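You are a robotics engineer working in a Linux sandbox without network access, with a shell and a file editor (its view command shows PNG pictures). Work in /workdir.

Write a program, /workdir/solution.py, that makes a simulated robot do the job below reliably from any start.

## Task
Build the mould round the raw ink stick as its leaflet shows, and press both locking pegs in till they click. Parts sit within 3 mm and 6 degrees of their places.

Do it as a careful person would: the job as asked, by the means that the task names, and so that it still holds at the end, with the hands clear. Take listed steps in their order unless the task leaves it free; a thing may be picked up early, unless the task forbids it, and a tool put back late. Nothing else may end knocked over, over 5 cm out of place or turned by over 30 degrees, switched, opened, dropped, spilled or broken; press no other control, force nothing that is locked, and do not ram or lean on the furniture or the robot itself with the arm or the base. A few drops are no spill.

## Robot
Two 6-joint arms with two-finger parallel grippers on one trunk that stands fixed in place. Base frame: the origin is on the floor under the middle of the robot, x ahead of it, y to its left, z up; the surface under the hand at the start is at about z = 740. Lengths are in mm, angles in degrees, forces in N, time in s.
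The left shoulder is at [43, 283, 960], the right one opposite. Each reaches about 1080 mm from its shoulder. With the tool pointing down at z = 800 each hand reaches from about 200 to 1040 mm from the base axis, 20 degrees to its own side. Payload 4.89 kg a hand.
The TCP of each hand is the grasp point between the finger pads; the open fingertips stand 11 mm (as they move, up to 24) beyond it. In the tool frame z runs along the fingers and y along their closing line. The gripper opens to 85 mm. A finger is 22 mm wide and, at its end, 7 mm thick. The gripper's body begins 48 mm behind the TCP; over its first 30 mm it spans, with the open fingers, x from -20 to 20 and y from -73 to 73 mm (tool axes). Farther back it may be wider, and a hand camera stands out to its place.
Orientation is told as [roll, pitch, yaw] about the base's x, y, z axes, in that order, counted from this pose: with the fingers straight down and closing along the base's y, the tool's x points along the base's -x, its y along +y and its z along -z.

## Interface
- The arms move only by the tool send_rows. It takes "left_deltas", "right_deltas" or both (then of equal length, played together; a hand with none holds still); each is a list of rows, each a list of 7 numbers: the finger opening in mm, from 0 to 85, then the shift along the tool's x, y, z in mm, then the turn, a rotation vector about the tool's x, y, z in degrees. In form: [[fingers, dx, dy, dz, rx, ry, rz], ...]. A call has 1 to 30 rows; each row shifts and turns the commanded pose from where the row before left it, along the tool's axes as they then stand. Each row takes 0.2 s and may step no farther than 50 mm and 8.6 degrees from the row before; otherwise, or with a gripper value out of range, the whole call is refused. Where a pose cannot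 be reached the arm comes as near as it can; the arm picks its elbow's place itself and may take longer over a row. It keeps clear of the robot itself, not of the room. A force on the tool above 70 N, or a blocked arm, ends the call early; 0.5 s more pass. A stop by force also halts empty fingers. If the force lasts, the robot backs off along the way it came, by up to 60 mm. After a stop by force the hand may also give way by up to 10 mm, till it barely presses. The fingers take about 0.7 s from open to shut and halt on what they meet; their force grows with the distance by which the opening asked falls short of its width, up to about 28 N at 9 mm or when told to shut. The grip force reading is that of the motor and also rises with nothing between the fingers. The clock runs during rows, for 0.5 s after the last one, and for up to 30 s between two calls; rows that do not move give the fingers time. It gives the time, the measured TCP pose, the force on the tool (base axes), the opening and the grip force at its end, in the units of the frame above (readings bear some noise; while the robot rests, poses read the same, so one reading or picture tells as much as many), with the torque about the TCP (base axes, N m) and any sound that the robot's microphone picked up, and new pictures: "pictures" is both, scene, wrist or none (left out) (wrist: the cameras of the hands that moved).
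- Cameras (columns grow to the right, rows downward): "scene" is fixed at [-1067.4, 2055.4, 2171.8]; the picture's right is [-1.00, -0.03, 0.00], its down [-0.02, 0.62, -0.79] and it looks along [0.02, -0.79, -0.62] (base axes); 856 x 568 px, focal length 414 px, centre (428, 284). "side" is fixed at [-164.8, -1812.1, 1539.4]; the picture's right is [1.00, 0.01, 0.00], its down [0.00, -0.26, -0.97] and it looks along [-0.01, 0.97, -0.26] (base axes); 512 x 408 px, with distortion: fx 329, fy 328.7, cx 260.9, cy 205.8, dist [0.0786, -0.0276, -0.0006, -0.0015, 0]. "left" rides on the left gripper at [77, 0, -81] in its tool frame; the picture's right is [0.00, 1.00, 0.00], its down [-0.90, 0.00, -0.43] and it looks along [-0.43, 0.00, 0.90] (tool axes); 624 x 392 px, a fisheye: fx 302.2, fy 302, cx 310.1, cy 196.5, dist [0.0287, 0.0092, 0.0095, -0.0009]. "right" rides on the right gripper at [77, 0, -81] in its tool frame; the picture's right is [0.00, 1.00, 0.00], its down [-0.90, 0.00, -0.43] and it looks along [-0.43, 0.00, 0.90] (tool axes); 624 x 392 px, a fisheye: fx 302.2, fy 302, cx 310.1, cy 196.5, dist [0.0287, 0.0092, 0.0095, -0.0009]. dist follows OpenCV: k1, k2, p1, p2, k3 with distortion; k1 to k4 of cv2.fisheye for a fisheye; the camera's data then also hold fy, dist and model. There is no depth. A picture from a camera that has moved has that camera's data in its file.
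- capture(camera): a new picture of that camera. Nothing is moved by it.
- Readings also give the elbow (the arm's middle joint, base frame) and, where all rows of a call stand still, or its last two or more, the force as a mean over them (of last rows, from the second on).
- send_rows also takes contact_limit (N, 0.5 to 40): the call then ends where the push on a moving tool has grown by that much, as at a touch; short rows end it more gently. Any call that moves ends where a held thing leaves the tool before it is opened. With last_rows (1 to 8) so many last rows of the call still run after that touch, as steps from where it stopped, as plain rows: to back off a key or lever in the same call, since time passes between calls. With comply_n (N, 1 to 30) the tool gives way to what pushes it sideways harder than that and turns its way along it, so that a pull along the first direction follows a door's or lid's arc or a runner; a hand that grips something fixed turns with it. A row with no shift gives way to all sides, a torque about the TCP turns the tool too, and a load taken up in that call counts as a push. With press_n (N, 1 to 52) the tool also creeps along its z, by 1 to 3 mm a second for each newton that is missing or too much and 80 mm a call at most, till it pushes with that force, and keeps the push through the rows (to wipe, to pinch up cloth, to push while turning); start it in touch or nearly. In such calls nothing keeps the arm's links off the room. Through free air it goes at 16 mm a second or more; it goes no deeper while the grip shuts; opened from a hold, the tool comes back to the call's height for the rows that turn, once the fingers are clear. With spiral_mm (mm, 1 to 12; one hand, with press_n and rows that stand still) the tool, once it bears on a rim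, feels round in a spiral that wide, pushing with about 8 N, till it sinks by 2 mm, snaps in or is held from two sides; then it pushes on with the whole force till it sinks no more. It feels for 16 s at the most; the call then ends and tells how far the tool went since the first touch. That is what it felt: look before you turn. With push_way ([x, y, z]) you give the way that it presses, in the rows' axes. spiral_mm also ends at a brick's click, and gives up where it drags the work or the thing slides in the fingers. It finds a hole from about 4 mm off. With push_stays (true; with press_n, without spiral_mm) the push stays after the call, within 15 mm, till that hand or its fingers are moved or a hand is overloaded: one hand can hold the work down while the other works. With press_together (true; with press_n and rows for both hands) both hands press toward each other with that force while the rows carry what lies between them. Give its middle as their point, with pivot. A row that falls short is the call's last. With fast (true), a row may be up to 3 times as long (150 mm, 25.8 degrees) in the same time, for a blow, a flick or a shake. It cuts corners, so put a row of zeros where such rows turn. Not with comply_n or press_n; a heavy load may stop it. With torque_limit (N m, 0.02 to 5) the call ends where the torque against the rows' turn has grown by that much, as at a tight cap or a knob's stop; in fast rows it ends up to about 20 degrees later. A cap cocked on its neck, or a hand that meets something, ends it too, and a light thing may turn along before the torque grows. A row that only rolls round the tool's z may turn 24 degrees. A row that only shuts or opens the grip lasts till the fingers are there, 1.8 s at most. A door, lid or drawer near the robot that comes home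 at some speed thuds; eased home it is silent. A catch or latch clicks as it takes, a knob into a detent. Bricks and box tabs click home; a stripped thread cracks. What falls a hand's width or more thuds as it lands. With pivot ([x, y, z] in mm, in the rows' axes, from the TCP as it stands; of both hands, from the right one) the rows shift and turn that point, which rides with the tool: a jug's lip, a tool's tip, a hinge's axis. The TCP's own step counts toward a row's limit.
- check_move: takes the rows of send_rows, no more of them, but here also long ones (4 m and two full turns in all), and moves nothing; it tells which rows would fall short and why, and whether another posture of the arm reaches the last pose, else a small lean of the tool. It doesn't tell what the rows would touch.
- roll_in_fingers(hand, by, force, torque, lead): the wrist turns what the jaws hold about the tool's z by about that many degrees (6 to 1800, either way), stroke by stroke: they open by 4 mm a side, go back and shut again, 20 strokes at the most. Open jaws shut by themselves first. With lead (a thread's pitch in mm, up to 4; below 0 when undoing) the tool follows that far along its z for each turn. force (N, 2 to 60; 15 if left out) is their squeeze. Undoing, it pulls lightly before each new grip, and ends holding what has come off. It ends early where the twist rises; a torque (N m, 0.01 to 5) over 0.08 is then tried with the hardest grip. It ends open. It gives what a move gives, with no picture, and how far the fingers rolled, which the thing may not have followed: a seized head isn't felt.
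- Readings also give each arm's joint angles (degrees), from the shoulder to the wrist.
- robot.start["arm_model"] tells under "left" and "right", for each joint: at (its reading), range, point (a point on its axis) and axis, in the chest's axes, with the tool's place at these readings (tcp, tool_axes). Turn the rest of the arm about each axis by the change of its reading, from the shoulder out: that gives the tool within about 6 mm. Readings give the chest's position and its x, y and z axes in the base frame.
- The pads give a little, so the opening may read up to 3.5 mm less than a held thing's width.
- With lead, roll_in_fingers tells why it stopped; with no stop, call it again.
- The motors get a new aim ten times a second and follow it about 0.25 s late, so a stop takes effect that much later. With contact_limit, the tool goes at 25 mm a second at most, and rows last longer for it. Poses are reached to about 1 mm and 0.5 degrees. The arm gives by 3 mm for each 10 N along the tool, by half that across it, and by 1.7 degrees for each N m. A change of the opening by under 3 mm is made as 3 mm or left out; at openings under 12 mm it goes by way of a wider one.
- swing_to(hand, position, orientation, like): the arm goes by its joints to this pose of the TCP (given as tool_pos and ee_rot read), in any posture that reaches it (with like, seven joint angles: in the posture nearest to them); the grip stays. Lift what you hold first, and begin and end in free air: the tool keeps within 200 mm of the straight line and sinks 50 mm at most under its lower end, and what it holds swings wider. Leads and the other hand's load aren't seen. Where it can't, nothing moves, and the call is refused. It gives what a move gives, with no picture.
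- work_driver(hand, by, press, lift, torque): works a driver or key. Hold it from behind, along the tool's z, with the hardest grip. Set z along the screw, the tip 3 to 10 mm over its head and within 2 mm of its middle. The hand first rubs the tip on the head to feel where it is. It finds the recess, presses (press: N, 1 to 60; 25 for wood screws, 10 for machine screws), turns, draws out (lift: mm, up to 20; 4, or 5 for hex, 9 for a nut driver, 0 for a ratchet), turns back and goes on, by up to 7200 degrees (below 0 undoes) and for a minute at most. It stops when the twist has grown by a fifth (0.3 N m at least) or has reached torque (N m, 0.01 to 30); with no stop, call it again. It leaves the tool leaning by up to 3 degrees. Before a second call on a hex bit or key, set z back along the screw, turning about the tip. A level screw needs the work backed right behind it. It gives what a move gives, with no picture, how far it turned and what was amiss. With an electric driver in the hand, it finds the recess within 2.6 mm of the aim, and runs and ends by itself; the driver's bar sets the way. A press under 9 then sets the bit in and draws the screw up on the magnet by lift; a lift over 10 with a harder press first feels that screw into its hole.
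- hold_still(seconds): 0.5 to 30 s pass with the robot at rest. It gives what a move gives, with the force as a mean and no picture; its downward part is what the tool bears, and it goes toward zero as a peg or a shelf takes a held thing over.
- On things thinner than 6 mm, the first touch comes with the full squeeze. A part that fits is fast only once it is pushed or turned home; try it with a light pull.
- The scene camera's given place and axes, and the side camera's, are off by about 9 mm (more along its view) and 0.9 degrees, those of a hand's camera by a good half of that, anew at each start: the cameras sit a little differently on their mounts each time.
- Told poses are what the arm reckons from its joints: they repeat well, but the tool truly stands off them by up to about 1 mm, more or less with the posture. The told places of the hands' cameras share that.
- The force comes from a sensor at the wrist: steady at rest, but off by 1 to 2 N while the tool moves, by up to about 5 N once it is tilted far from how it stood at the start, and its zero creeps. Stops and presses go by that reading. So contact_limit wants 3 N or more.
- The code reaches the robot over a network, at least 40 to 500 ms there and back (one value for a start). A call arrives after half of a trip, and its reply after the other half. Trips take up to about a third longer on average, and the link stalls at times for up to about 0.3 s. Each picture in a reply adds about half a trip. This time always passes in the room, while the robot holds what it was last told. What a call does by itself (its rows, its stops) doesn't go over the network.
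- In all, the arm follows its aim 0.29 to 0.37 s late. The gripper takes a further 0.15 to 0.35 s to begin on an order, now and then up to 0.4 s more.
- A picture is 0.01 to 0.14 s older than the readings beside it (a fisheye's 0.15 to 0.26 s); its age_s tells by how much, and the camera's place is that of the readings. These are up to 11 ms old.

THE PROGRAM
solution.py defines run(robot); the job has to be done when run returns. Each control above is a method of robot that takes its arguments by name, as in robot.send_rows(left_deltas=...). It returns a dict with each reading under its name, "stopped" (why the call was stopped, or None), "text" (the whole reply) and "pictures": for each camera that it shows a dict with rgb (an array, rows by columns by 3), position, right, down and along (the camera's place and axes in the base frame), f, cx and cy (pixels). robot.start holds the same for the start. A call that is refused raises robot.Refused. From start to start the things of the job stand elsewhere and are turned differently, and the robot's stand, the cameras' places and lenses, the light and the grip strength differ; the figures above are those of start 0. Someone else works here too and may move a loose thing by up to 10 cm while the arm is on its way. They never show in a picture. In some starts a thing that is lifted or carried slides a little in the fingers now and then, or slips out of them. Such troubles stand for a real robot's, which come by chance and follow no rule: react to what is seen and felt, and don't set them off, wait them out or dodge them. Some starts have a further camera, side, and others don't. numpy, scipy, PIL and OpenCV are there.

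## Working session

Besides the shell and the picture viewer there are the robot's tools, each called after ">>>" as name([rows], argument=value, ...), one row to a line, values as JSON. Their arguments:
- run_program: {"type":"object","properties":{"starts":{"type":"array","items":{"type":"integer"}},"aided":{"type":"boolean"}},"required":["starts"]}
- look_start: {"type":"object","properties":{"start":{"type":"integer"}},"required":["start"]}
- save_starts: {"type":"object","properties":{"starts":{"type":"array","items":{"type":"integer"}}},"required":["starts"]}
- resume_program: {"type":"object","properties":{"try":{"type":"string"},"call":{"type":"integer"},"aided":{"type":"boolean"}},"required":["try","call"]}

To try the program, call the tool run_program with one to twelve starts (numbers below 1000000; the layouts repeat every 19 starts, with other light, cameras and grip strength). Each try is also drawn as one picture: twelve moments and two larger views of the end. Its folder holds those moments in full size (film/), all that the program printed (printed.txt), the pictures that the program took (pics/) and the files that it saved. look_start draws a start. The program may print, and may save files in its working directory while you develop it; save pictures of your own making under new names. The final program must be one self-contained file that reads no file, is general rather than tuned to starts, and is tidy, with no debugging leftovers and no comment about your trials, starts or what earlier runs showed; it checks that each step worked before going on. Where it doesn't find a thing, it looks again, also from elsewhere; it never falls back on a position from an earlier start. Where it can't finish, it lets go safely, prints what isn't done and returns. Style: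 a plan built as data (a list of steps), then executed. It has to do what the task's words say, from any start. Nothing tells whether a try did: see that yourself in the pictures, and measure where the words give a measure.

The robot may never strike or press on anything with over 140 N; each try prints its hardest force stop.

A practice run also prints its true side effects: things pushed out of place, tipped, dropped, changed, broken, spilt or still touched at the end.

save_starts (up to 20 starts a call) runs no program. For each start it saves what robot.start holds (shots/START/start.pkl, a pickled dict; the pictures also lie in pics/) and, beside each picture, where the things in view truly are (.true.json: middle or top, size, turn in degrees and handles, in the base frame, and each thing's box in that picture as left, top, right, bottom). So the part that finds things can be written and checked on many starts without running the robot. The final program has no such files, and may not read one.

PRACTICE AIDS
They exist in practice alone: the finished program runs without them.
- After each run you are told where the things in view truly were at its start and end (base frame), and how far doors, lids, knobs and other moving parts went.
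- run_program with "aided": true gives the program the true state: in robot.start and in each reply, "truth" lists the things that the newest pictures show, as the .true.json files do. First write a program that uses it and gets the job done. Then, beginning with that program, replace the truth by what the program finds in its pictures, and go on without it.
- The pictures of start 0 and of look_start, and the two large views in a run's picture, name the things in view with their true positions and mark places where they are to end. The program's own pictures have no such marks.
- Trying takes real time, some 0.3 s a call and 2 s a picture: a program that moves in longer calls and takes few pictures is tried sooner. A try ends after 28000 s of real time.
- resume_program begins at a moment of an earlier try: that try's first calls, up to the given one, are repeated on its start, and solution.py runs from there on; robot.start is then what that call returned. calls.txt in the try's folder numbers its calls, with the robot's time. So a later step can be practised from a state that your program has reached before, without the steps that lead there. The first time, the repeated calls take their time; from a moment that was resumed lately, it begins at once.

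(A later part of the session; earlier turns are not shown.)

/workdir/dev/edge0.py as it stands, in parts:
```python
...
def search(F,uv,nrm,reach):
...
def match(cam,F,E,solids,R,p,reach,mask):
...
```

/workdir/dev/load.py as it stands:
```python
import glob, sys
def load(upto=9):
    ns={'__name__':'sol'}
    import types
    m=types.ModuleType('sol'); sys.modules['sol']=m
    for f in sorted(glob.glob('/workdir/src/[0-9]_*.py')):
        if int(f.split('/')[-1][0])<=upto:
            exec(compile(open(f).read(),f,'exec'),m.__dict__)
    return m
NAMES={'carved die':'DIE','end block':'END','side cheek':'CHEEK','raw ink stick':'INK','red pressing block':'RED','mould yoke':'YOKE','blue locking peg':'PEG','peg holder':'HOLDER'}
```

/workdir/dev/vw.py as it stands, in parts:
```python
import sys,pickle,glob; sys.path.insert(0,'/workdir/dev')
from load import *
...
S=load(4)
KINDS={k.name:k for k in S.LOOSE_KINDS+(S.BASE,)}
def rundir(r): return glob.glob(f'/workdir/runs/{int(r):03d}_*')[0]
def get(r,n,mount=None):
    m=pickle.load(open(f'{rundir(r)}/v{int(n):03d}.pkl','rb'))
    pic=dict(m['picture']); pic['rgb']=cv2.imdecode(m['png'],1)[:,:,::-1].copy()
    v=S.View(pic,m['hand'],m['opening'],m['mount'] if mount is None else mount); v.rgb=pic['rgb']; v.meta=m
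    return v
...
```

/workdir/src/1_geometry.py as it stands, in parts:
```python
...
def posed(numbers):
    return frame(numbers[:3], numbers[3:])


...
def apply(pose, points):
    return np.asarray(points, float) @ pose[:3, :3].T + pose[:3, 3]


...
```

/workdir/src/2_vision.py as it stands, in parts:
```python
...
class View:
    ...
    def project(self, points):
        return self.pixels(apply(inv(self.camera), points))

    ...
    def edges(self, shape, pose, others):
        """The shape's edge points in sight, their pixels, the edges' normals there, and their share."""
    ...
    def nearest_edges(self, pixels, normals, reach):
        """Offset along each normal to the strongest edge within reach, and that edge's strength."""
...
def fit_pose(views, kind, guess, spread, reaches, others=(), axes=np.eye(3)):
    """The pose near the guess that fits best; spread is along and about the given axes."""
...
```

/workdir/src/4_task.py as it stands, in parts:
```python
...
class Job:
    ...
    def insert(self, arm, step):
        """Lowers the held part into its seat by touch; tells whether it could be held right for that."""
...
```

```bash
cd /workdir && cat > dev/lg.sh <<'EOF'
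#!/bin/bash
# lg.sh run_start pattern
f=/workdir/runs/$1/log.txt; [ -f $f ] || f=/workdir/runs/$1/printed.txt
sed -e 's/np.float64//g' -e 's/; the commanded pose now lies[^|]*| \[[^]]*\]//' $f | grep -v "stock\|sight\|  base\|approach" 
EOF
chmod +x dev/lg.sh; dev/lg.sh 009_start0 | grep -A45 "fit \[set the second side cheek" | head -60 | cut -c1-330
```

```text
> fit [set the second side cheek]
  view51 t=489.4 right [760.8, -115.3, 884.4, 0.1, -0.2, -23.0] open 85.1
> take [right, side cheek:1.00@[760.92, -116.36, 754.18, 0.0, 0.01, 157.13], [0.0, 0.0, 26.05, 0.0, -0.0, 180.0]]
  view52 t=493.5 right [760.7, -116.4, 810.3, 0.1, -0.2, -23.0] open 25.6
  measure take side cheek:1.00@[760.87, -116.68, 754.65, -0.0, 0.04, 157.15] from [760.92, -116.36, 754.18, 0.0, 0.01, 157.13]
  send t=498.6 {'contact_limit': 7} -> None | [] at [761.1, -117.2, 780.9, 0.1, -0.2, -23.0] aim [760.96, -116.82, 780.7, 0.01, -0.06, -22.86] F [0.2, 0.2, -0.2] T [-0.06, 0.01, 0.03] open 25.6
  grip 0.0 -> 16.0 force 28.3
  taken side cheek:1.00@[-0.5, 0.0, -26.35, 0.0, -0.0, -180.0] planned [-0.0, -0.0, -26.05, 0.0, -0.0, -180.0]
> line_up [right, set the second side cheek, [0, 0]]
  send t=502.9 {} -> stopped in row 10 (right hand): the held thing left the tool; the commanded pose is now the measured one | ['heard: thud', 'stopped in row 10 (right hand): the held thing left the tool; the commanded pose is now the measured one'] at [761.1, -116.9, 884.7, 0.1, -0.2, -23.0] aim [761.1, -116.9, 884.7, 0.1, -0
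set the second side cheek: the right arm stopped: stopped in row 10 (right hand): the held thing left the tool; the commanded pose is now the measured one
> recover []
  grip 8.0 -> 8.0 force 0.1
> fit [set the second side cheek]
  view53 t=510.9 right [620.0, 0.0, 1039.7, 0.0, 0.2, 0.1] open 8.0
  view54 t=522.3 left [640.1, 379.8, 1039.7, 0.3, -0.1, 0.1] open 32.5
  view55 t=532.1 right [640.2, -379.9, 1039.2, 0.0, 0.2, 0.1] open 8.0
  view56 t=543.8 left [760.3, 100.2, 1039.3, 0.1, -0.4, 79.9] open 32.5
  view57 t=556.7 right [760.0, -100.3, 1040.3, 0.0, 0.2, 80.0] open 8.0
  view58 t=569.1 left [760.4, 300.6, 1039.8, 0.1, 0.2, -79.9] open 32.5
  view59 t=580.7 right [760.2, -300.4, 1039.6, 0.1, 0.2, -80.0] open 8.0
  view60 t=591.8 left [560.3, 199.6, 1059.7, 0.2, 0.1, 0.1] open 32.5
  view61 t=602.9 right [559.4, -200.1, 1059.6, 0.1, -0.0, -0.1] open 8.0
  view62 t=614.2 left [700.3, 229.9, 1039.2, 0.3, -0.0, 0.1] open 32.5
  view63 t=625.5 right [699.3, -229.7, 1039.1, 0.1, -0.0, -0.1] open 8.0
  view64 t=637.4 left [620.8, -0.5, 1039.4, 0.3, -0.0, 0.1] open 32.5
set the second side cheek: no side cheek was found
> recover []
  grip 40.5 -> 40.5 force 0.1
> fit [set the second side cheek]
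  view65 t=654.5 right [619.8, 0.0, 1040.2, 0.1, -0.0, -0.1] open 8.0
  view66 t=666.0 left [640.0, 379.9, 1040.6, 0.3, -0.0, 0.1] open 40.5
  view67 t=675.8 right [639.7, -380.2, 1039.8, 0.1, -0.0, -0.1] open 8.0
  view68 t=687.3 left [760.3, 100.0, 1040.2, 0.1, -0.4, 79.8] open 40.5
  view69 t=700.1 right [760.1, -100.2, 1040.8, 0.0, 0.1, 79.7] open 8.0
  view70 t=712.4 left [760.1, 300.1, 1039.9, 0.3, 0.3, -79.8] open 40.5
  view71 t=724.0 right [759.7, -300.5, 1039.4, 0.0, 0.1, -80.0] open 8.0
  view72 t=734.9 left [560.4, 200.2, 1060.2, 0.3, 0.1, 0.3] open 40.5
  view73 t=745.9 right [559.8, -199.7, 1059.8, -0.1, 0.1, -0.3] open 8.0
  view74 t=757.1 left [700.4, 230.3, 1039.7, 0.3, 0.1, 0.3] open 40.5
  view75 t=768.4 right [700.0, -229.6, 1039.8, -0.1, 0.1, -0.3] open 8.0
  view76 t=780.3 left [620.9, 0.1, 1039.6, 0.3, 0.1, 0.3] open 40.5
set the second side cheek: no side cheek was found
> recover []
  grip 48.5 -> 48.5 force 0.0
> fit [set the second side cheek]
  view77 t=796.9 right [619.7, -0.4, 1040.1, -0.1, 0.1, -0.3] open 8.0
  view78 t=808.1 left [640.4, 380.2, 1040.1, 0.3, -0.0, 0.3] open 48.5
  view79 t=817.9 right [640.0, -380.4, 1039.8, -0.1, 0.1, -0.3] open 8.0
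  view80 t=829.3 left [760.1, 100.7, 1040.5, 0.0, -0.0, 79.9] open 48.5
  view81 t=842.1 right [759.7, -101.3, 1040.7, 0.1, -0.1, 80.0] open 8.0
  view82 t=854.4 left [760.2, 299.9, 1040.2, 0.3, 0.2, -79.9] open 48.5
  view83 t=865.8 right [759.7, -300.7, 1039.8, 0.0, 0.1, -80.1] open 8.0
  view84 t=876.7 left [560.5, 200.1, 1060.3, 0.3, -0.1, -0.0] open 48.5
  view85 t=887.7 right [560.0, -200.1, 1060.0, -0.1, 0.1, -0.2] open 8.0
  view86 t=898.8 left [700.8, 229.8, 1039.7, 0.3, -0.1, -0.0] open 48.5
  view87 t=910.1 right [700.0, -230.0, 1039.1, -0.1, 0.1, -0.2] open 8.0
  view88 t=922.0 left [620.5, -0.8, 1039.8, 0.3, -0.1, -0.0] open 48.5
set the second side cheek: no side cheek was found
> recover []
```

```bash
cd /workdir && for s in 0 1 2 3; do echo == $s; grep -h "calibrated\|leaflets" runs/009_start$s/printed.txt; dev/lg.sh 009_start$s | grep "^> fit\|seated\|^[a-z]\|set_down" | head -40 | cut -c1-200; done
```

```text
== 0
  leaflets [leaflet:0.78@[856.0, 64.0, 740.0, 0.0, -0.0, 90.0]]
  calibrated right [0.6, -0.32, 3.64, -0.49, -0.42, 0.03] [746.24, 50.07, 760.47, -0.05, -0.02, 90.1]
  calibrated left [1.6, 4.23, 15.9, -0.37, -0.11, -0.04] [747.19, 50.26, 759.36, 0.03, 0.01, 89.89]
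  leaflets [leaflet:0.81@[864.0, 76.0, 740.0, 0.0, -0.0, 90.0]]
> fit [lay the carved die on its pins]
  seated carved die:1.00@[0.19, -0.2, 6.55, 0.13, 0.03, -0.25]
> fit [set the first end block]
set the first end block: the end block has moved
> fit [set the first end block]
  seated end block:1.00@[-52.43, -0.28, 12.54, 0.08, 0.96, -0.25]
> fit [set the second end block]
set the second end block: the right arm stopped: stopped in row 8 (right hand): the held thing left the tool; the commanded pose is now the measured one
> fit [set the second end block]
set the second end block: the right arm stopped: stopped in row 6 (right hand): the held thing left the tool; the commanded pose is now the measured one
> fit [set the second end block]
set the second end block: the fingers cannot get at the end block
> fit [set the second end block]
set the second end block: the fingers cannot get at the end block
> fit [set the second end block]
set the second end block: the fingers cannot get at the end block
> fit [set the second end block]
  seated end block:1.00@[52.86, -0.44, 13.87, 0.31, -0.04, 89.89]
> fit [set the first side cheek]
  seated side cheek:1.00@[-0.08, -20.89, 14.57, 0.0, 0.09, 179.98]
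> fit [set the second side cheek]
set the second side cheek: the right arm stopped: stopped in row 10 (right hand): the held thing left the tool; the commanded pose is now the measured one
> fit [set the second side cheek]
set the second side cheek: no side cheek was found
> fit [set the second side cheek]
set the second side cheek: no side cheek was found
> fit [set the second side cheek]
set the second side cheek: no side cheek was found
> fit [set the second side cheek]
set the second side cheek: no side cheek was found
> fit [set the second side cheek]
set the second side cheek: no side cheek was found
> fit [set the second side cheek]
set the second side cheek: no side cheek was found
> fit [set the second side cheek]
set the second side cheek: no side cheek was found
== 1
  leaflets [leaflet:0.76@[812.0, -108.0, 740.0, 0.0, -0.0, 89.0]]
  calibrated right [2.47, -4.5, -0.77, -0.61, 0.39, -0.08] [698.49, -101.1, 760.3, -0.1, -0.02, 90.1]
  calibrated left [0.67, -0.04, -3.57, -0.18, -0.03, -0.05] [697.25, -99.38, 760.56, -0.12, -0.03, 89.93]
  leaflets [leaflet:0.78@[812.0, -108.0, 740.0, 0.0, -0.0, 89.0]]
> fit [lay the carved die on its pins]
  seated carved die:1.00@[-0.35, -0.27, 6.23, 0.11, 0.1, -0.07]
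> fit [set the first end block]
  seated end block:1.00@[-52.93, -0.16, 13.37, 0.22, 0.04, 90.01]
> fit [set the second end block]
  seated end block:1.00@[53.38, -0.35, 13.37, 0.02, 0.53, 0.17]
> fit [set the first side cheek]
  seated side cheek:1.00@[0.27, -20.81, 14.43, 0.03, -0.07, 179.83]
> fit [set the second side cheek]
set the second side cheek: the side cheek has moved
> fit [set the second side cheek]
  seated side cheek:1.00@[0.04, 20.57, 14.18, 0.05, -0.04, 179.83]
> fit [put in the ink stick]
put in the ink stick: the fingers cannot get at the ink stick
> fit [put in the ink stick]
put in the ink stick: the fingers cannot get at the ink stick
> fit [put in the ink stick]
put in the ink stick: the fingers cannot get at the ink stick
> fit [put in the ink stick]
put in the ink stick: the fingers cannot get at the ink stick
> fit [put in the ink stick]
put in the ink stick: the fingers cannot get at the ink stick
> fit [put in the ink stick]
put in the ink stick: the fingers cannot get at the ink stick
> fit [put in the ink stick]
put in the ink stick: the fingers cannot get at the ink stick
> fit [put in the ink stick]
put in the ink stick: the fingers cannot get at the ink stick
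== 2
  leaflets [leaflet:0.76@[800.0, 72.0, 740.0, 0.0, -0.0, 88.0]]
  calibrated right [-2.54, 1.78, 0.85, 0.6, 0.18, 0.02] [697.82, 49.8, 759.75, -0.0, 0.01, 90.02]
  calibrated left [3.8, -0.82, 5.96, -0.43, 0.41, 0.16] [696.69, 49.71, 759.53, -0.01, 0.02, 89.88]
  leaflets [leaflet:0.75@[804.0, 72.0, 740.0, 0.0, -0.0, 87.0]]
> fit [lay the carved die on its pins]
  seated carved die:1.00@[0.25, -0.3, 6.8, 0.13, 0.63, -0.18]
> fit [set the first end block]
  seated end block:1.00@[-53.02, -0.05, 13.49, -0.34, -0.02, -90.4]
> fit [set the second end block]
  seated end block:1.00@[52.82, -0.19, 13.59, -0.33, -0.0, 0.2]
> fit [set the first side cheek]
  seated side cheek:1.00@[-0.32, -20.85, 14.43, 0.12, 0.28, 0.02]
> fit [set the second side cheek]
  seated side cheek:1.00@[0.35, 20.52, 14.18, -0.02, -0.14, -179.82]
> fit [put in the ink stick]
  seated ink stick:1.00@[0.44, -0.31, 16.85, 0.0, 0.11, -179.88]
> fit [put in the pressing block]
  seated pressing block:1.00@[-0.25, 0.21, 32.6, 0.33, -0.87, 0.05]
> fit [lay the yoke on the posts]
  seated yoke:1.00@[0.2, 0.18, 48.67, 0.04, -0.36, -0.19]
> fit [stick the first peg in]
  seated locking peg:1.00@[-82.82, -0.52, 60.75, 174.52, 89.61, -95.59]
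> fit [stick the second peg in]
> set_down [left, stick the second peg in]
stick the second peg in: the locking peg has to be taken anew
> fit [stick the second peg in]
  seated locking peg:1.00@[82.7, -0.78, 60.5, -173.56, 89.32, -83.93]
== 3
  leaflets [leaflet:0.70@[816.0, 0.0, 740.0, 0.0, -0.0, 88.0]]
  calibrated right [-5.46, 0.87, -0.39, -0.36, -0.19, -0.14] [696.15, 0.28, 759.97, 0.0, 0.04, 90.17]
  calibrated left [0.04, -3.02, 3.61, -0.84, 0.46, 0.2] [697.34, 0.04, 759.28, 0.03, 0.03, 90.07]
  leaflets [leaflet:0.70@[816.0, -24.0, 740.0, 0.0, -0.0, 89.0]]
> fit [lay the carved die on its pins]
  seated carved die:1.00@[0.28, 0.29, 6.57, 0.11, 0.35, -179.71]
> fit [set the first end block]
  seated end block:1.00@[-53.34, -0.14, 13.93, -0.2, 0.08, -179.94]
> fit [set the second end block]
set the second end block: the left arm stopped: stopped in row 7 (left hand): the held thing left the tool; the commanded pose is now the measured one
> fit [set the second end block]
  seated end block:1.00@[52.76, -0.42, 13.14, -0.03, 0.34, 179.82]
> fit [set the first side cheek]
  seated side cheek:1.00@[0.11, -20.63, 14.8, 0.06, 0.12, -179.92]
> fit [set the second side cheek]
  seated side cheek:1.00@[0.23, 20.97, 14.82, -0.09, -0.31, 0.16]
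> fit [put in the ink stick]
  seated ink stick:1.00@[-1.19, 0.07, 25.06, -0.01, -0.72, -176.66]
> fit [put in the pressing block]
  seated pressing block:1.00@[-0.63, 0.25, 33.18, 0.08, -0.07, 0.39]
> fit [lay the yoke on the posts]
  seated yoke:1.00@[-0.06, -0.21, 48.5, 0.04, -0.47, -0.22]
> fit [stick the first peg in]
> set_down [left, stick the first peg in]
stick the first peg in: the locking peg has to be taken anew
> fit [stick the first peg in]
  seated locking peg:1.00@[-82.85, -0.12, 60.81, 83.96, 89.71, 174.07]
> fit [stick the second peg in]
  seated locking peg:1.00@[82.82, -0.9, 60.64, -174.35, 89.75, -84.03]
```

```bash
cd /workdir && for s in 0 1 2 3; do echo == $s; dev/lg.sh 009_start$s | grep "taken \|TRUE\|hyp" | grep -v "has to be" | python3 -c "
import sys,re
for l in sys.stdin:
    n=[float(x) for x in re.findall(r'-?\d+\.?\d*(?:e[-+]\d+)?',l)]
    if 'taken' in l: print(); print(l.split(':')[0][8:18].ljust(10),n[1],n[3],end=' ')
    elif 'TRUE' in l: print('| T',n[0],n[1],n[2],int(n[4]),end=' ')
    else: print('S%.2f %.1f %.1f %.1f D%.2f %.1f %.1f p%.0f'%(n[0],n[2],n[3],n[4],n[1],n[8],n[10],n[12]),end=' ')
"; echo; done | cut -c1-260
```

```text
== 0

carved die 0.2 -20.5 | T -0.2 -0.6 -20.6 0 S0.97 0.2 -0.4 -20.6 D0.96 0.4 -21.2 p-0 | T -0.1 -0.0 -20.9 0 S0.96 0.4 -0.3 -20.6 D0.96 0.5 -20.8 p0 
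end block  0.31 -28.97 | T -1.0 -0.3 -28.0 0 S0.77 -0.1 -0.1 -29.1 D0.80 0.2 -29.6 p-1 | T -0.7 -0.1 -28.0 0 S0.61 -0.1 -0.4 -29.1 D0.65 10.2 -38.6 p-11 
end block  -0.08 -28.81 
end block  -0.7 -28.82 
end block  -0.77 -28.04 | T -1.3 0.4 -28.4 0 S0.80 -0.7 -0.0 -28.1 D0.69 -4.4 -24.4 p-0 | T -1.4 0.2 -28.0 0 S0.66 -1.0 -0.5 -28.1 D0.68 0.7 -30.1 p-0 
side cheek 0.0 -26.18 | T 0.5 0.0 -26.6 0 S0.90 0.9 -0.9 -26.0 D0.93 1.1 -25.6 p-0 | T 0.6 0.1 -26.9 0 S0.90 1.0 -0.7 -25.9 D0.90 0.9 -25.7 p-0 
side cheek -0.5 -26.35 
== 1

carved die 0.24 -20.88 | T -1.0 0.5 -21.4 0 S0.94 0.1 0.1 -20.8 D0.96 -0.1 -20.6 p-1 | T -0.7 0.2 -21.0 0 S0.97 0.5 -0.0 -20.7 D0.97 0.5 -20.4 p-0 
end block  0.01 -28.75 | T -0.4 -0.4 -28.8 0 S0.89 0.7 0.4 -28.6 D0.89 1.1 -29.0 p-0 | T -0.9 -0.2 -29.1 0 S0.68 0.4 0.5 -28.7 D0.52 13.0 -40.0 p-0 
end block  -0.38 -28.52 | T -1.8 -0.2 -28.5 1 S0.68 -0.2 0.1 -28.5 D0.81 -5.5 -22.9 p5 | T -1.1 0.4 -28.2 0 S0.58 0.2 0.5 -28.4 D0.65 0.6 -28.6 p-0 
side cheek -0.02 -25.99 | T -0.8 -0.1 -27.3 0 S0.91 -0.1 0.2 -25.9 D0.91 -0.3 -25.6 p-0 | T -0.5 -0.3 -26.4 0 S0.97 0.1 0.4 -25.9 D0.97 0.2 -25.9 p0 
side cheek -0.64 -26.26 | T -2.5 -0.2 -26.2 0 S0.94 -0.5 0.6 -26.2 D0.92 -0.6 -25.9 p0 | T -1.4 -0.1 -26.8 0 S0.98 -0.6 0.5 -26.3 D0.98 -0.6 -26.3 p0 
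== 2

carved die -0.43 -20.41 | T -0.1 -0.2 -20.9 0 S0.97 0.3 0.5 -20.3 D0.97 0.8 -20.9 p-1 | T 0.8 -0.1 -20.8 0 S0.94 0.3 0.5 -20.4 D0.94 0.3 -20.5 p-0 
end block  -0.09 -28.57 | T -0.1 -0.2 -28.6 1 S0.88 0.0 0.5 -28.6 D0.88 0.5 -29.2 p0 | T -0.0 -0.1 -28.1 1 S0.63 0.1 0.5 -28.6 D0.58 11.3 -37.8 p0 
end block  -0.24 -28.8 | T -0.7 0.2 -33.5 0 S0.16 -0.2 0.5 -28.8 D0.90 0.6 -34.5 p-1 | T 0.4 -0.0 -33.6 1 S0.74 0.9 0.2 -34.4 D0.80 1.6 -35.2 p-1 
side cheek 0.38 -26.02 | T 0.6 -0.7 -29.4 0 S0.45 0.2 -1.1 -26.1 D0.90 1.3 -30.5 p-1 | T 0.3 -0.4 -29.3 1 S0.91 1.2 -0.8 -30.4 D0.94 0.5 -29.1 p-0 
side cheek -0.21 -25.52 | T -1.5 0.5 -26.2 0 S0.96 -0.7 1.1 -25.6 D0.95 -0.6 -25.9 p-0 | T -1.1 0.3 -27.6 0 S0.98 -1.3 1.1 -25.8 D0.97 -1.1 -27.0 p-0 
ink stick  -0.02 -23.73 | T -1.5 0.5 -23.2 0 S0.98 -0.2 0.6 -23.8 D1.00 0.7 -26.1 p-3 | T -1.1 0.0 -22.7 0 S0.78 -0.3 0.8 -23.8 D0.79 -1.5 -22.1 p1 
pressing b -0.32 -21.66 | T -0.7 0.3 -20.5 0 S0.95 -0.0 0.9 -21.6 D0.97 0.6 -22.9 p-2 | T -0.9 0.1 -20.4 0 S0.81 0.1 0.6 -21.6 D0.90 0.9 -23.5 p-2 
yoke       0.17 -21.08 | T 1.0 0.3 -21.1 0 S0.95 0.3 0.3 -21.1 D0.95 0.7 -21.3 p-0 | T 0.3 -0.2 -20.5 0 S0.93 0.3 0.1 -21.1 D0.93 0.4 -21.3 p-0 
locking pe -5.01 -29.1 | T -4.6 0.2 -29.7 2 S0.90 -4.8 -0.3 -29.1 D0.94 -3.4 -30.8 p43 | T -4.2 -0.8 -29.7 2 S0.97 -5.0 -0.7 -29.2 D0.97 -3.8 -31.0 p42 
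locking pe 10.92 -17.95 
locking pe -5.61 -29.68 | T -6.1 0.2 -29.4 0 S0.99 -5.6 0.1 -29.7 D1.00 -5.5 -29.8 p44 | T -6.1 -0.1 -29.7 1 S0.94 -5.7 -0.1 -29.7 D0.94 -5.5 -29.8 p44 
== 3

carved die -0.06 -20.35 | T -0.3 -0.1 -20.0 0 S0.81 0.2 0.6 -20.3 D0.82 0.3 -20.5 p-0 | T 0.5 0.3 -20.9 0 S1.00 0.1 0.2 -20.3 D1.00 0.3 -20.6 p-1 
end block  -0.24 -29.3 | T -0.8 0.4 -28.3 1 S0.79 -0.1 0.5 -29.3 D0.81 -7.2 -22.3 p7 | T -0.5 0.1 -28.4 1 S0.68 0.1 0.3 -29.2 D0.70 1.1 -30.6 p1 
end block  -0.15 -28.49 
end block  -0.82 -29.05 | T -1.3 0.3 -28.6 0 S0.80 -0.6 0.3 -29.0 D0.78 -0.0 -30.1 p0 | T -1.1 -0.3 -29.0 0 S0.63 -0.8 -0.1 -29.1 D0.59 -3.3 -26.8 p3 
side cheek 0.33 -26.24 | T 0.1 0.6 -26.9 0 S0.72 -0.1 -0.3 -26.3 D0.66 -0.6 -25.8 p0 | T -0.3 0.1 -26.6 0 S0.90 -0.2 -0.7 -26.2 D0.91 -0.3 -26.0 p-0 | T -0.3 0.4 -26.3 0 S0.91 -0.3 -1.3 -26.2 D0.91 -0.3 -26.2 p-0 
side cheek -0.13 -26.05 | T 0.0 -0.4 -26.1 0 S0.98 0.4 -0.9 -26.0 D0.97 0.6 -26.1 p0 | T 0.5 -0.1 -26.8 0 S1.00 0.7 -1.1 -25.9 D1.00 0.6 -25.5 p0 
ink stick  -0.16 -23.38 | T -0.0 -0.1 -22.6 1 S0.56 0.4 -0.5 -23.3 D0.83 1.8 -25.9 p-3 | T 0.2 0.4 -22.8 3 S0.74 1.8 -0.8 -25.9 D0.72 1.3 -25.0 p-2 
pressing b 0.08 -21.82 | T -1.0 -0.3 -21.4 0 S0.91 -0.1 -0.4 -21.9 D0.93 0.8 -23.9 p-2 | T -0.9 -0.0 -21.2 0 S0.84 -0.1 -0.6 -22.0 D0.86 0.8 -24.0 p-3 
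yoke       -0.04 -20.73 | T -0.2 -0.1 -20.7 0 S0.93 0.0 -0.5 -20.9 D0.94 -1.0 -21.2 p-1 | T -0.2 0.3 -19.9 0 S0.94 0.1 -0.4 -21.0 D0.93 0.1 -21.2 p-0 
locking pe 10.89 -17.81 
locking pe -4.78 -29.55 | T -5.8 0.4 -29.6 0 S0.94 -5.5 0.1 -29.7 D0.93 -5.6 -29.7 p44 | T -5.4 0.0 -30.0 0 S0.91 -5.6 0.1 -29.7 D0.94 -4.8 -30.9 p44 | T -5.1 0.3 -29.4 0 S0.94 -5.6 0.1 -29.8 D0.97 -4.7 -31.0 p43 
locking pe -5.33 -29.08 | T -5.4 -0.3 -29.5 1 S0.87 -5.8 0.2 -29.2 D0.93 -6.3 -28.9 p43 | T -5.6 0.4 -29.7 1 S0.90 -5.5 -0.0 -29.2 D0.92 -4.5 -30.4 p43 
```

View /workdir/runs/009_start3/film.png

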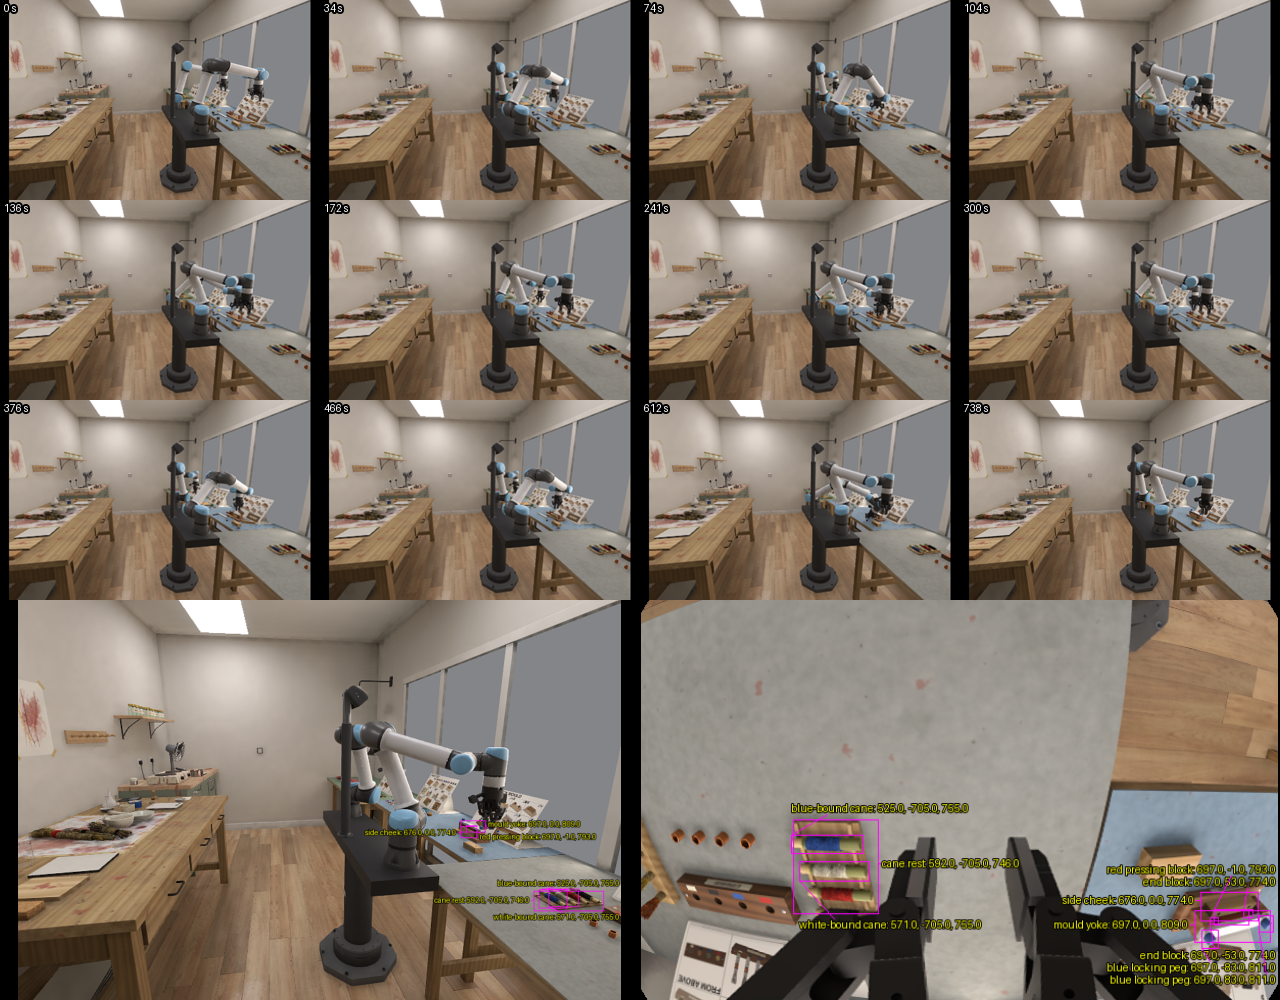

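```bash
cd /workdir && sed -i 's#def rundir(r): .*#def rundir(r): return glob.glob(f"/workdir/runs/{r}")[0] if "_" in str(r) else glob.glob(f"/workdir/runs/{int(r):03d}_*")[0]#' dev/vw.py && dev/lg.sh 009_start3 | grep -A24 "fit \[put in the ink" | grep "view\|fit\|send" | cut -c1-200; python3 dev/vw.py 009_start3 crop 50 51 52 53 56 57
```

```text
> fit [put in the ink stick]
  view48 t=432.1 right [530.4, 164.6, 884.7, -0.2, 0.1, 11.6] open 85.2
  view49 t=436.0 right [528.6, 164.6, 798.9, 0.1, 0.2, 12.7] open 31.6
  send t=441.0 {'contact_limit': 7} -> None | [] at [529.5, 164.5, 769.0, 0.1, 0.2, 12.7] aim [529.31, 164.69, 768.95, -0.0, 0.02, 12.74] F [-0.3, -0.1, 0.1] T [0.01, -0.05, 0.0] open 31.6
  view50 t=451.6 right [696.1, -0.0, 869.6, 0.0, -0.1, -89.8] open 21.6
  view51 t=455.4 right [696.6, 1.0, 824.8, 0.1, 2.9, -89.8] open 21.6
  send t=459.1 {'contact_limit': 10} -> None | [] at [697.0, 1.1, 813.2, 0.1, 2.9, -89.8] aim [696.77, 0.85, 814.43, -0.01, 3.04, -90.0] F [-0.4, -0.1, -0.1] T [0.01, -0.06, 0.0] open 21.6
  view52 t=463.6 right [696.6, 0.3, 859.4, 0.1, 2.9, -89.8] open 29.6
  measure fit ink stick:0.46@[696.05, -0.79, 785.18, -0.02, -0.76, -86.51] from [696.15, 0.3, 777.97, -0.0, -0.04, -89.83]
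> fit [put in the pressing block]
  view53 t=477.9 left [733.1, 187.4, 884.8, 0.1, -0.2, 91.1] open 85.2
```

View /workdir/view/v.png

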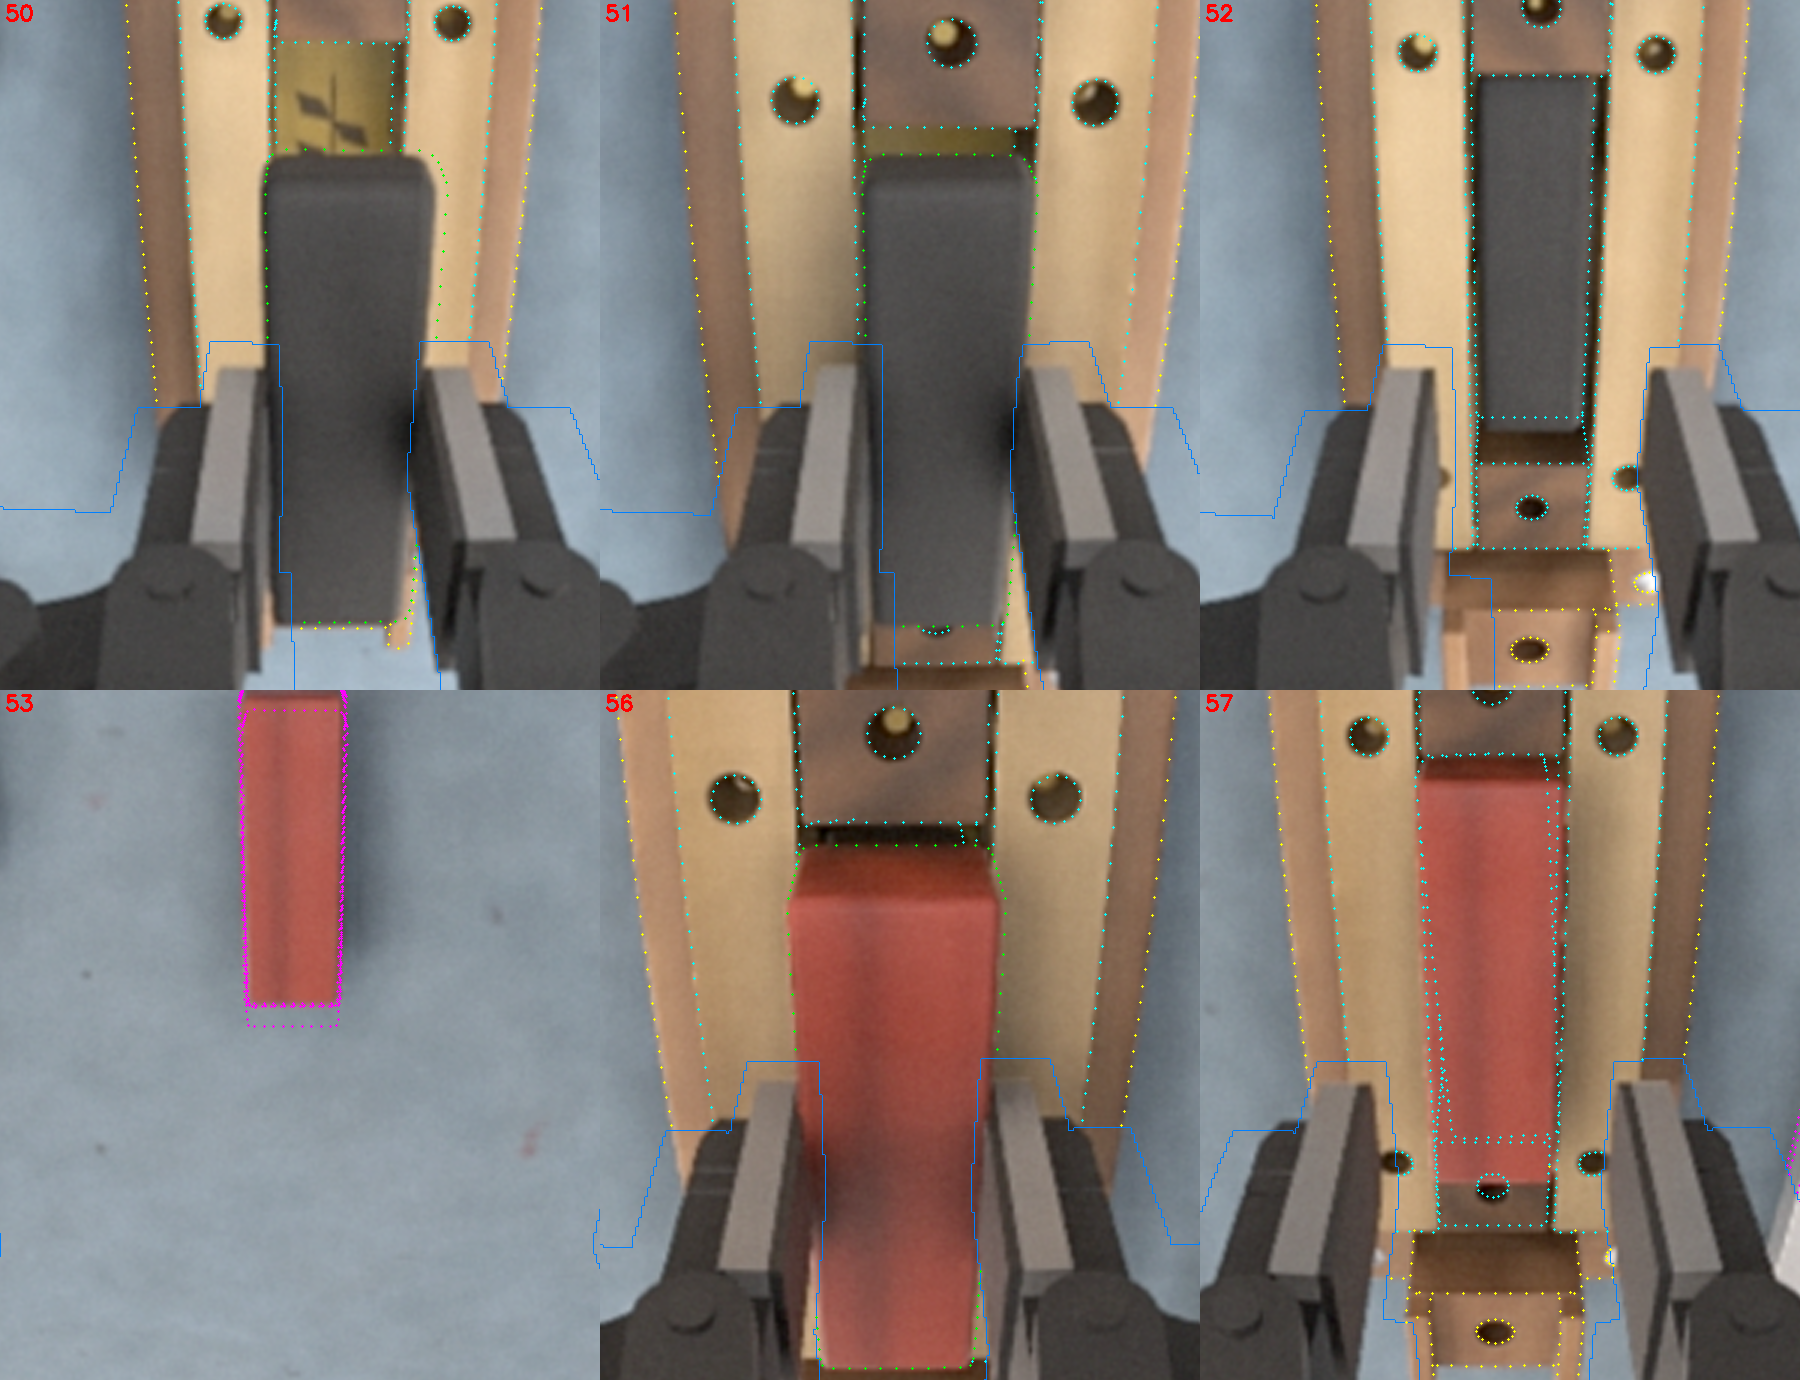

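```bash
cd /workdir && cat > dev/t_size.py <<'EOF'
import sys,re,json; sys.path.insert(0,'/workdir/dev')
from vw import *
import collections
np.set_printoptions(suppress=True,linewidth=200)
items=collections.defaultdict(list)
for run in sys.argv[1:]:
    import os
    f=rundir(run)+'/log.txt'
    if not os.path.exists(f): f=rundir(run)+'/printed.txt'
    L=open(f).read().split('\n')
    for i,l in enumerate(L):
        m=re.match(r'  measure take (.*?):(\S+)@(\[.*?\])',l)
        if m and float(m[2])>0.6:
            n=int(re.search(r'view(\d+)',L[i-1])[1]); items[m[1]].append((get(run,n),S.posed(np.array(json.loads(m[3])))))
def offsets(v,kind,pose):
    pose=S.fit_pose([v],kind,pose,(2,2,0.01,0.01,0.01,2),(1,.5,.5))
    pts,px,nr,_=v.edges(kind.shape,pose,())
    off,st=v.nearest_edges(px,nr,2.5)
    c=v.project(pose[:3,3][None])
    sgn=np.sign(((px-c)*nr).sum(1))
    d=np.linalg.norm(S.apply(pose,pts)-v.eye,axis=1)/302
    return pts,off*sgn*d,st,pose
for name,its in items.items():
    kind=KINDS[name]; res=collections.defaultdict(list)
    for v,pose in its:
        pts,off,st,pose=offsets(v,kind,pose)
        e=S.apply(np.linalg.inv(pose),v.eye); sx=np.sign(e[0]); h=np.array(kind.size)/2
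        if kind is S.END and abs(e[1])>abs(e[0]): pts=pts[:,[1,0,2]]; sx=np.sign(e[1])
        for p,o,s in zip(pts,off,st):
            if s<10: continue
            if kind is S.PEG: key=('head' if p[0]<-3.9 else 'shaft', int(p[0]//5))
            else:
                endish=abs(p[0])>h[0]-1.5; side=abs(p[1])>h[1]-1.5
                key=('near' if p[0]*sx>0 else 'far')+('top' if p[2]>h[2]-1.5 else 'bot' if p[2]<1.5-h[2] else 'vert') if endish else 'side' if side else 'hole'
            res[key].append(o)
    print(name,len(its),{k:(round(float(np.median(x)),2),len(x)) for k,x in sorted(res.items())})
EOF
python3 dev/t_size.py 009_start0 009_start1 009_start2 009_start3
```

```text
carved die 4 {'fartop': (0.06, 48), 'nearbot': (-0.06, 48), 'neartop': (0.05, 56), 'nearvert': (-0.11, 24), 'side': (0.02, 240)}
end block 11 {'fartop': (-0.3, 130), 'hole': (-0.01, 176), 'nearbot': (-0.12, 131), 'neartop': (-0.02, 154), 'nearvert': (-0.16, 198), 'side': (0.02, 176)}
side cheek 8 {'fartop': (0.06, 64), 'hole': (0.05, 256), 'neartop': (0.04, 64), 'side': (0.05, 800)}
ink stick 1 {'fartop': (-0.68, 10), 'nearbot': (-0.04, 10), 'nearvert': (-0.49, 8), 'side': (-0.43, 60)}
pressing block 2 {'fartop': (-0.25, 26), 'nearbot': (-0.06, 22), 'nearvert': (-0.39, 28), 'side': (-0.15, 124)}
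yoke 2 {'fartop': (-0.02, 23), 'hole': (0.03, 64), 'neartop': (-0.02, 24), 'side': (-0.03, 292)}
locking peg 6 {('head', -5): (-0.0, 71), ('head', -4): (-0.18, 52), ('head', -3): (-0.16, 30), ('head', -2): (-0.09, 33), ('head', -1): (-0.26, 86), ('shaft', -1): (0.19, 16), ('shaft', 0): (0.23, 33), ('shaft', 1): (0.22, 36), ('shaft', 2): (0.16, 48), ('shaft', 3): (0.13, 36), ('shaft', 4): (0.1, 96)}
```

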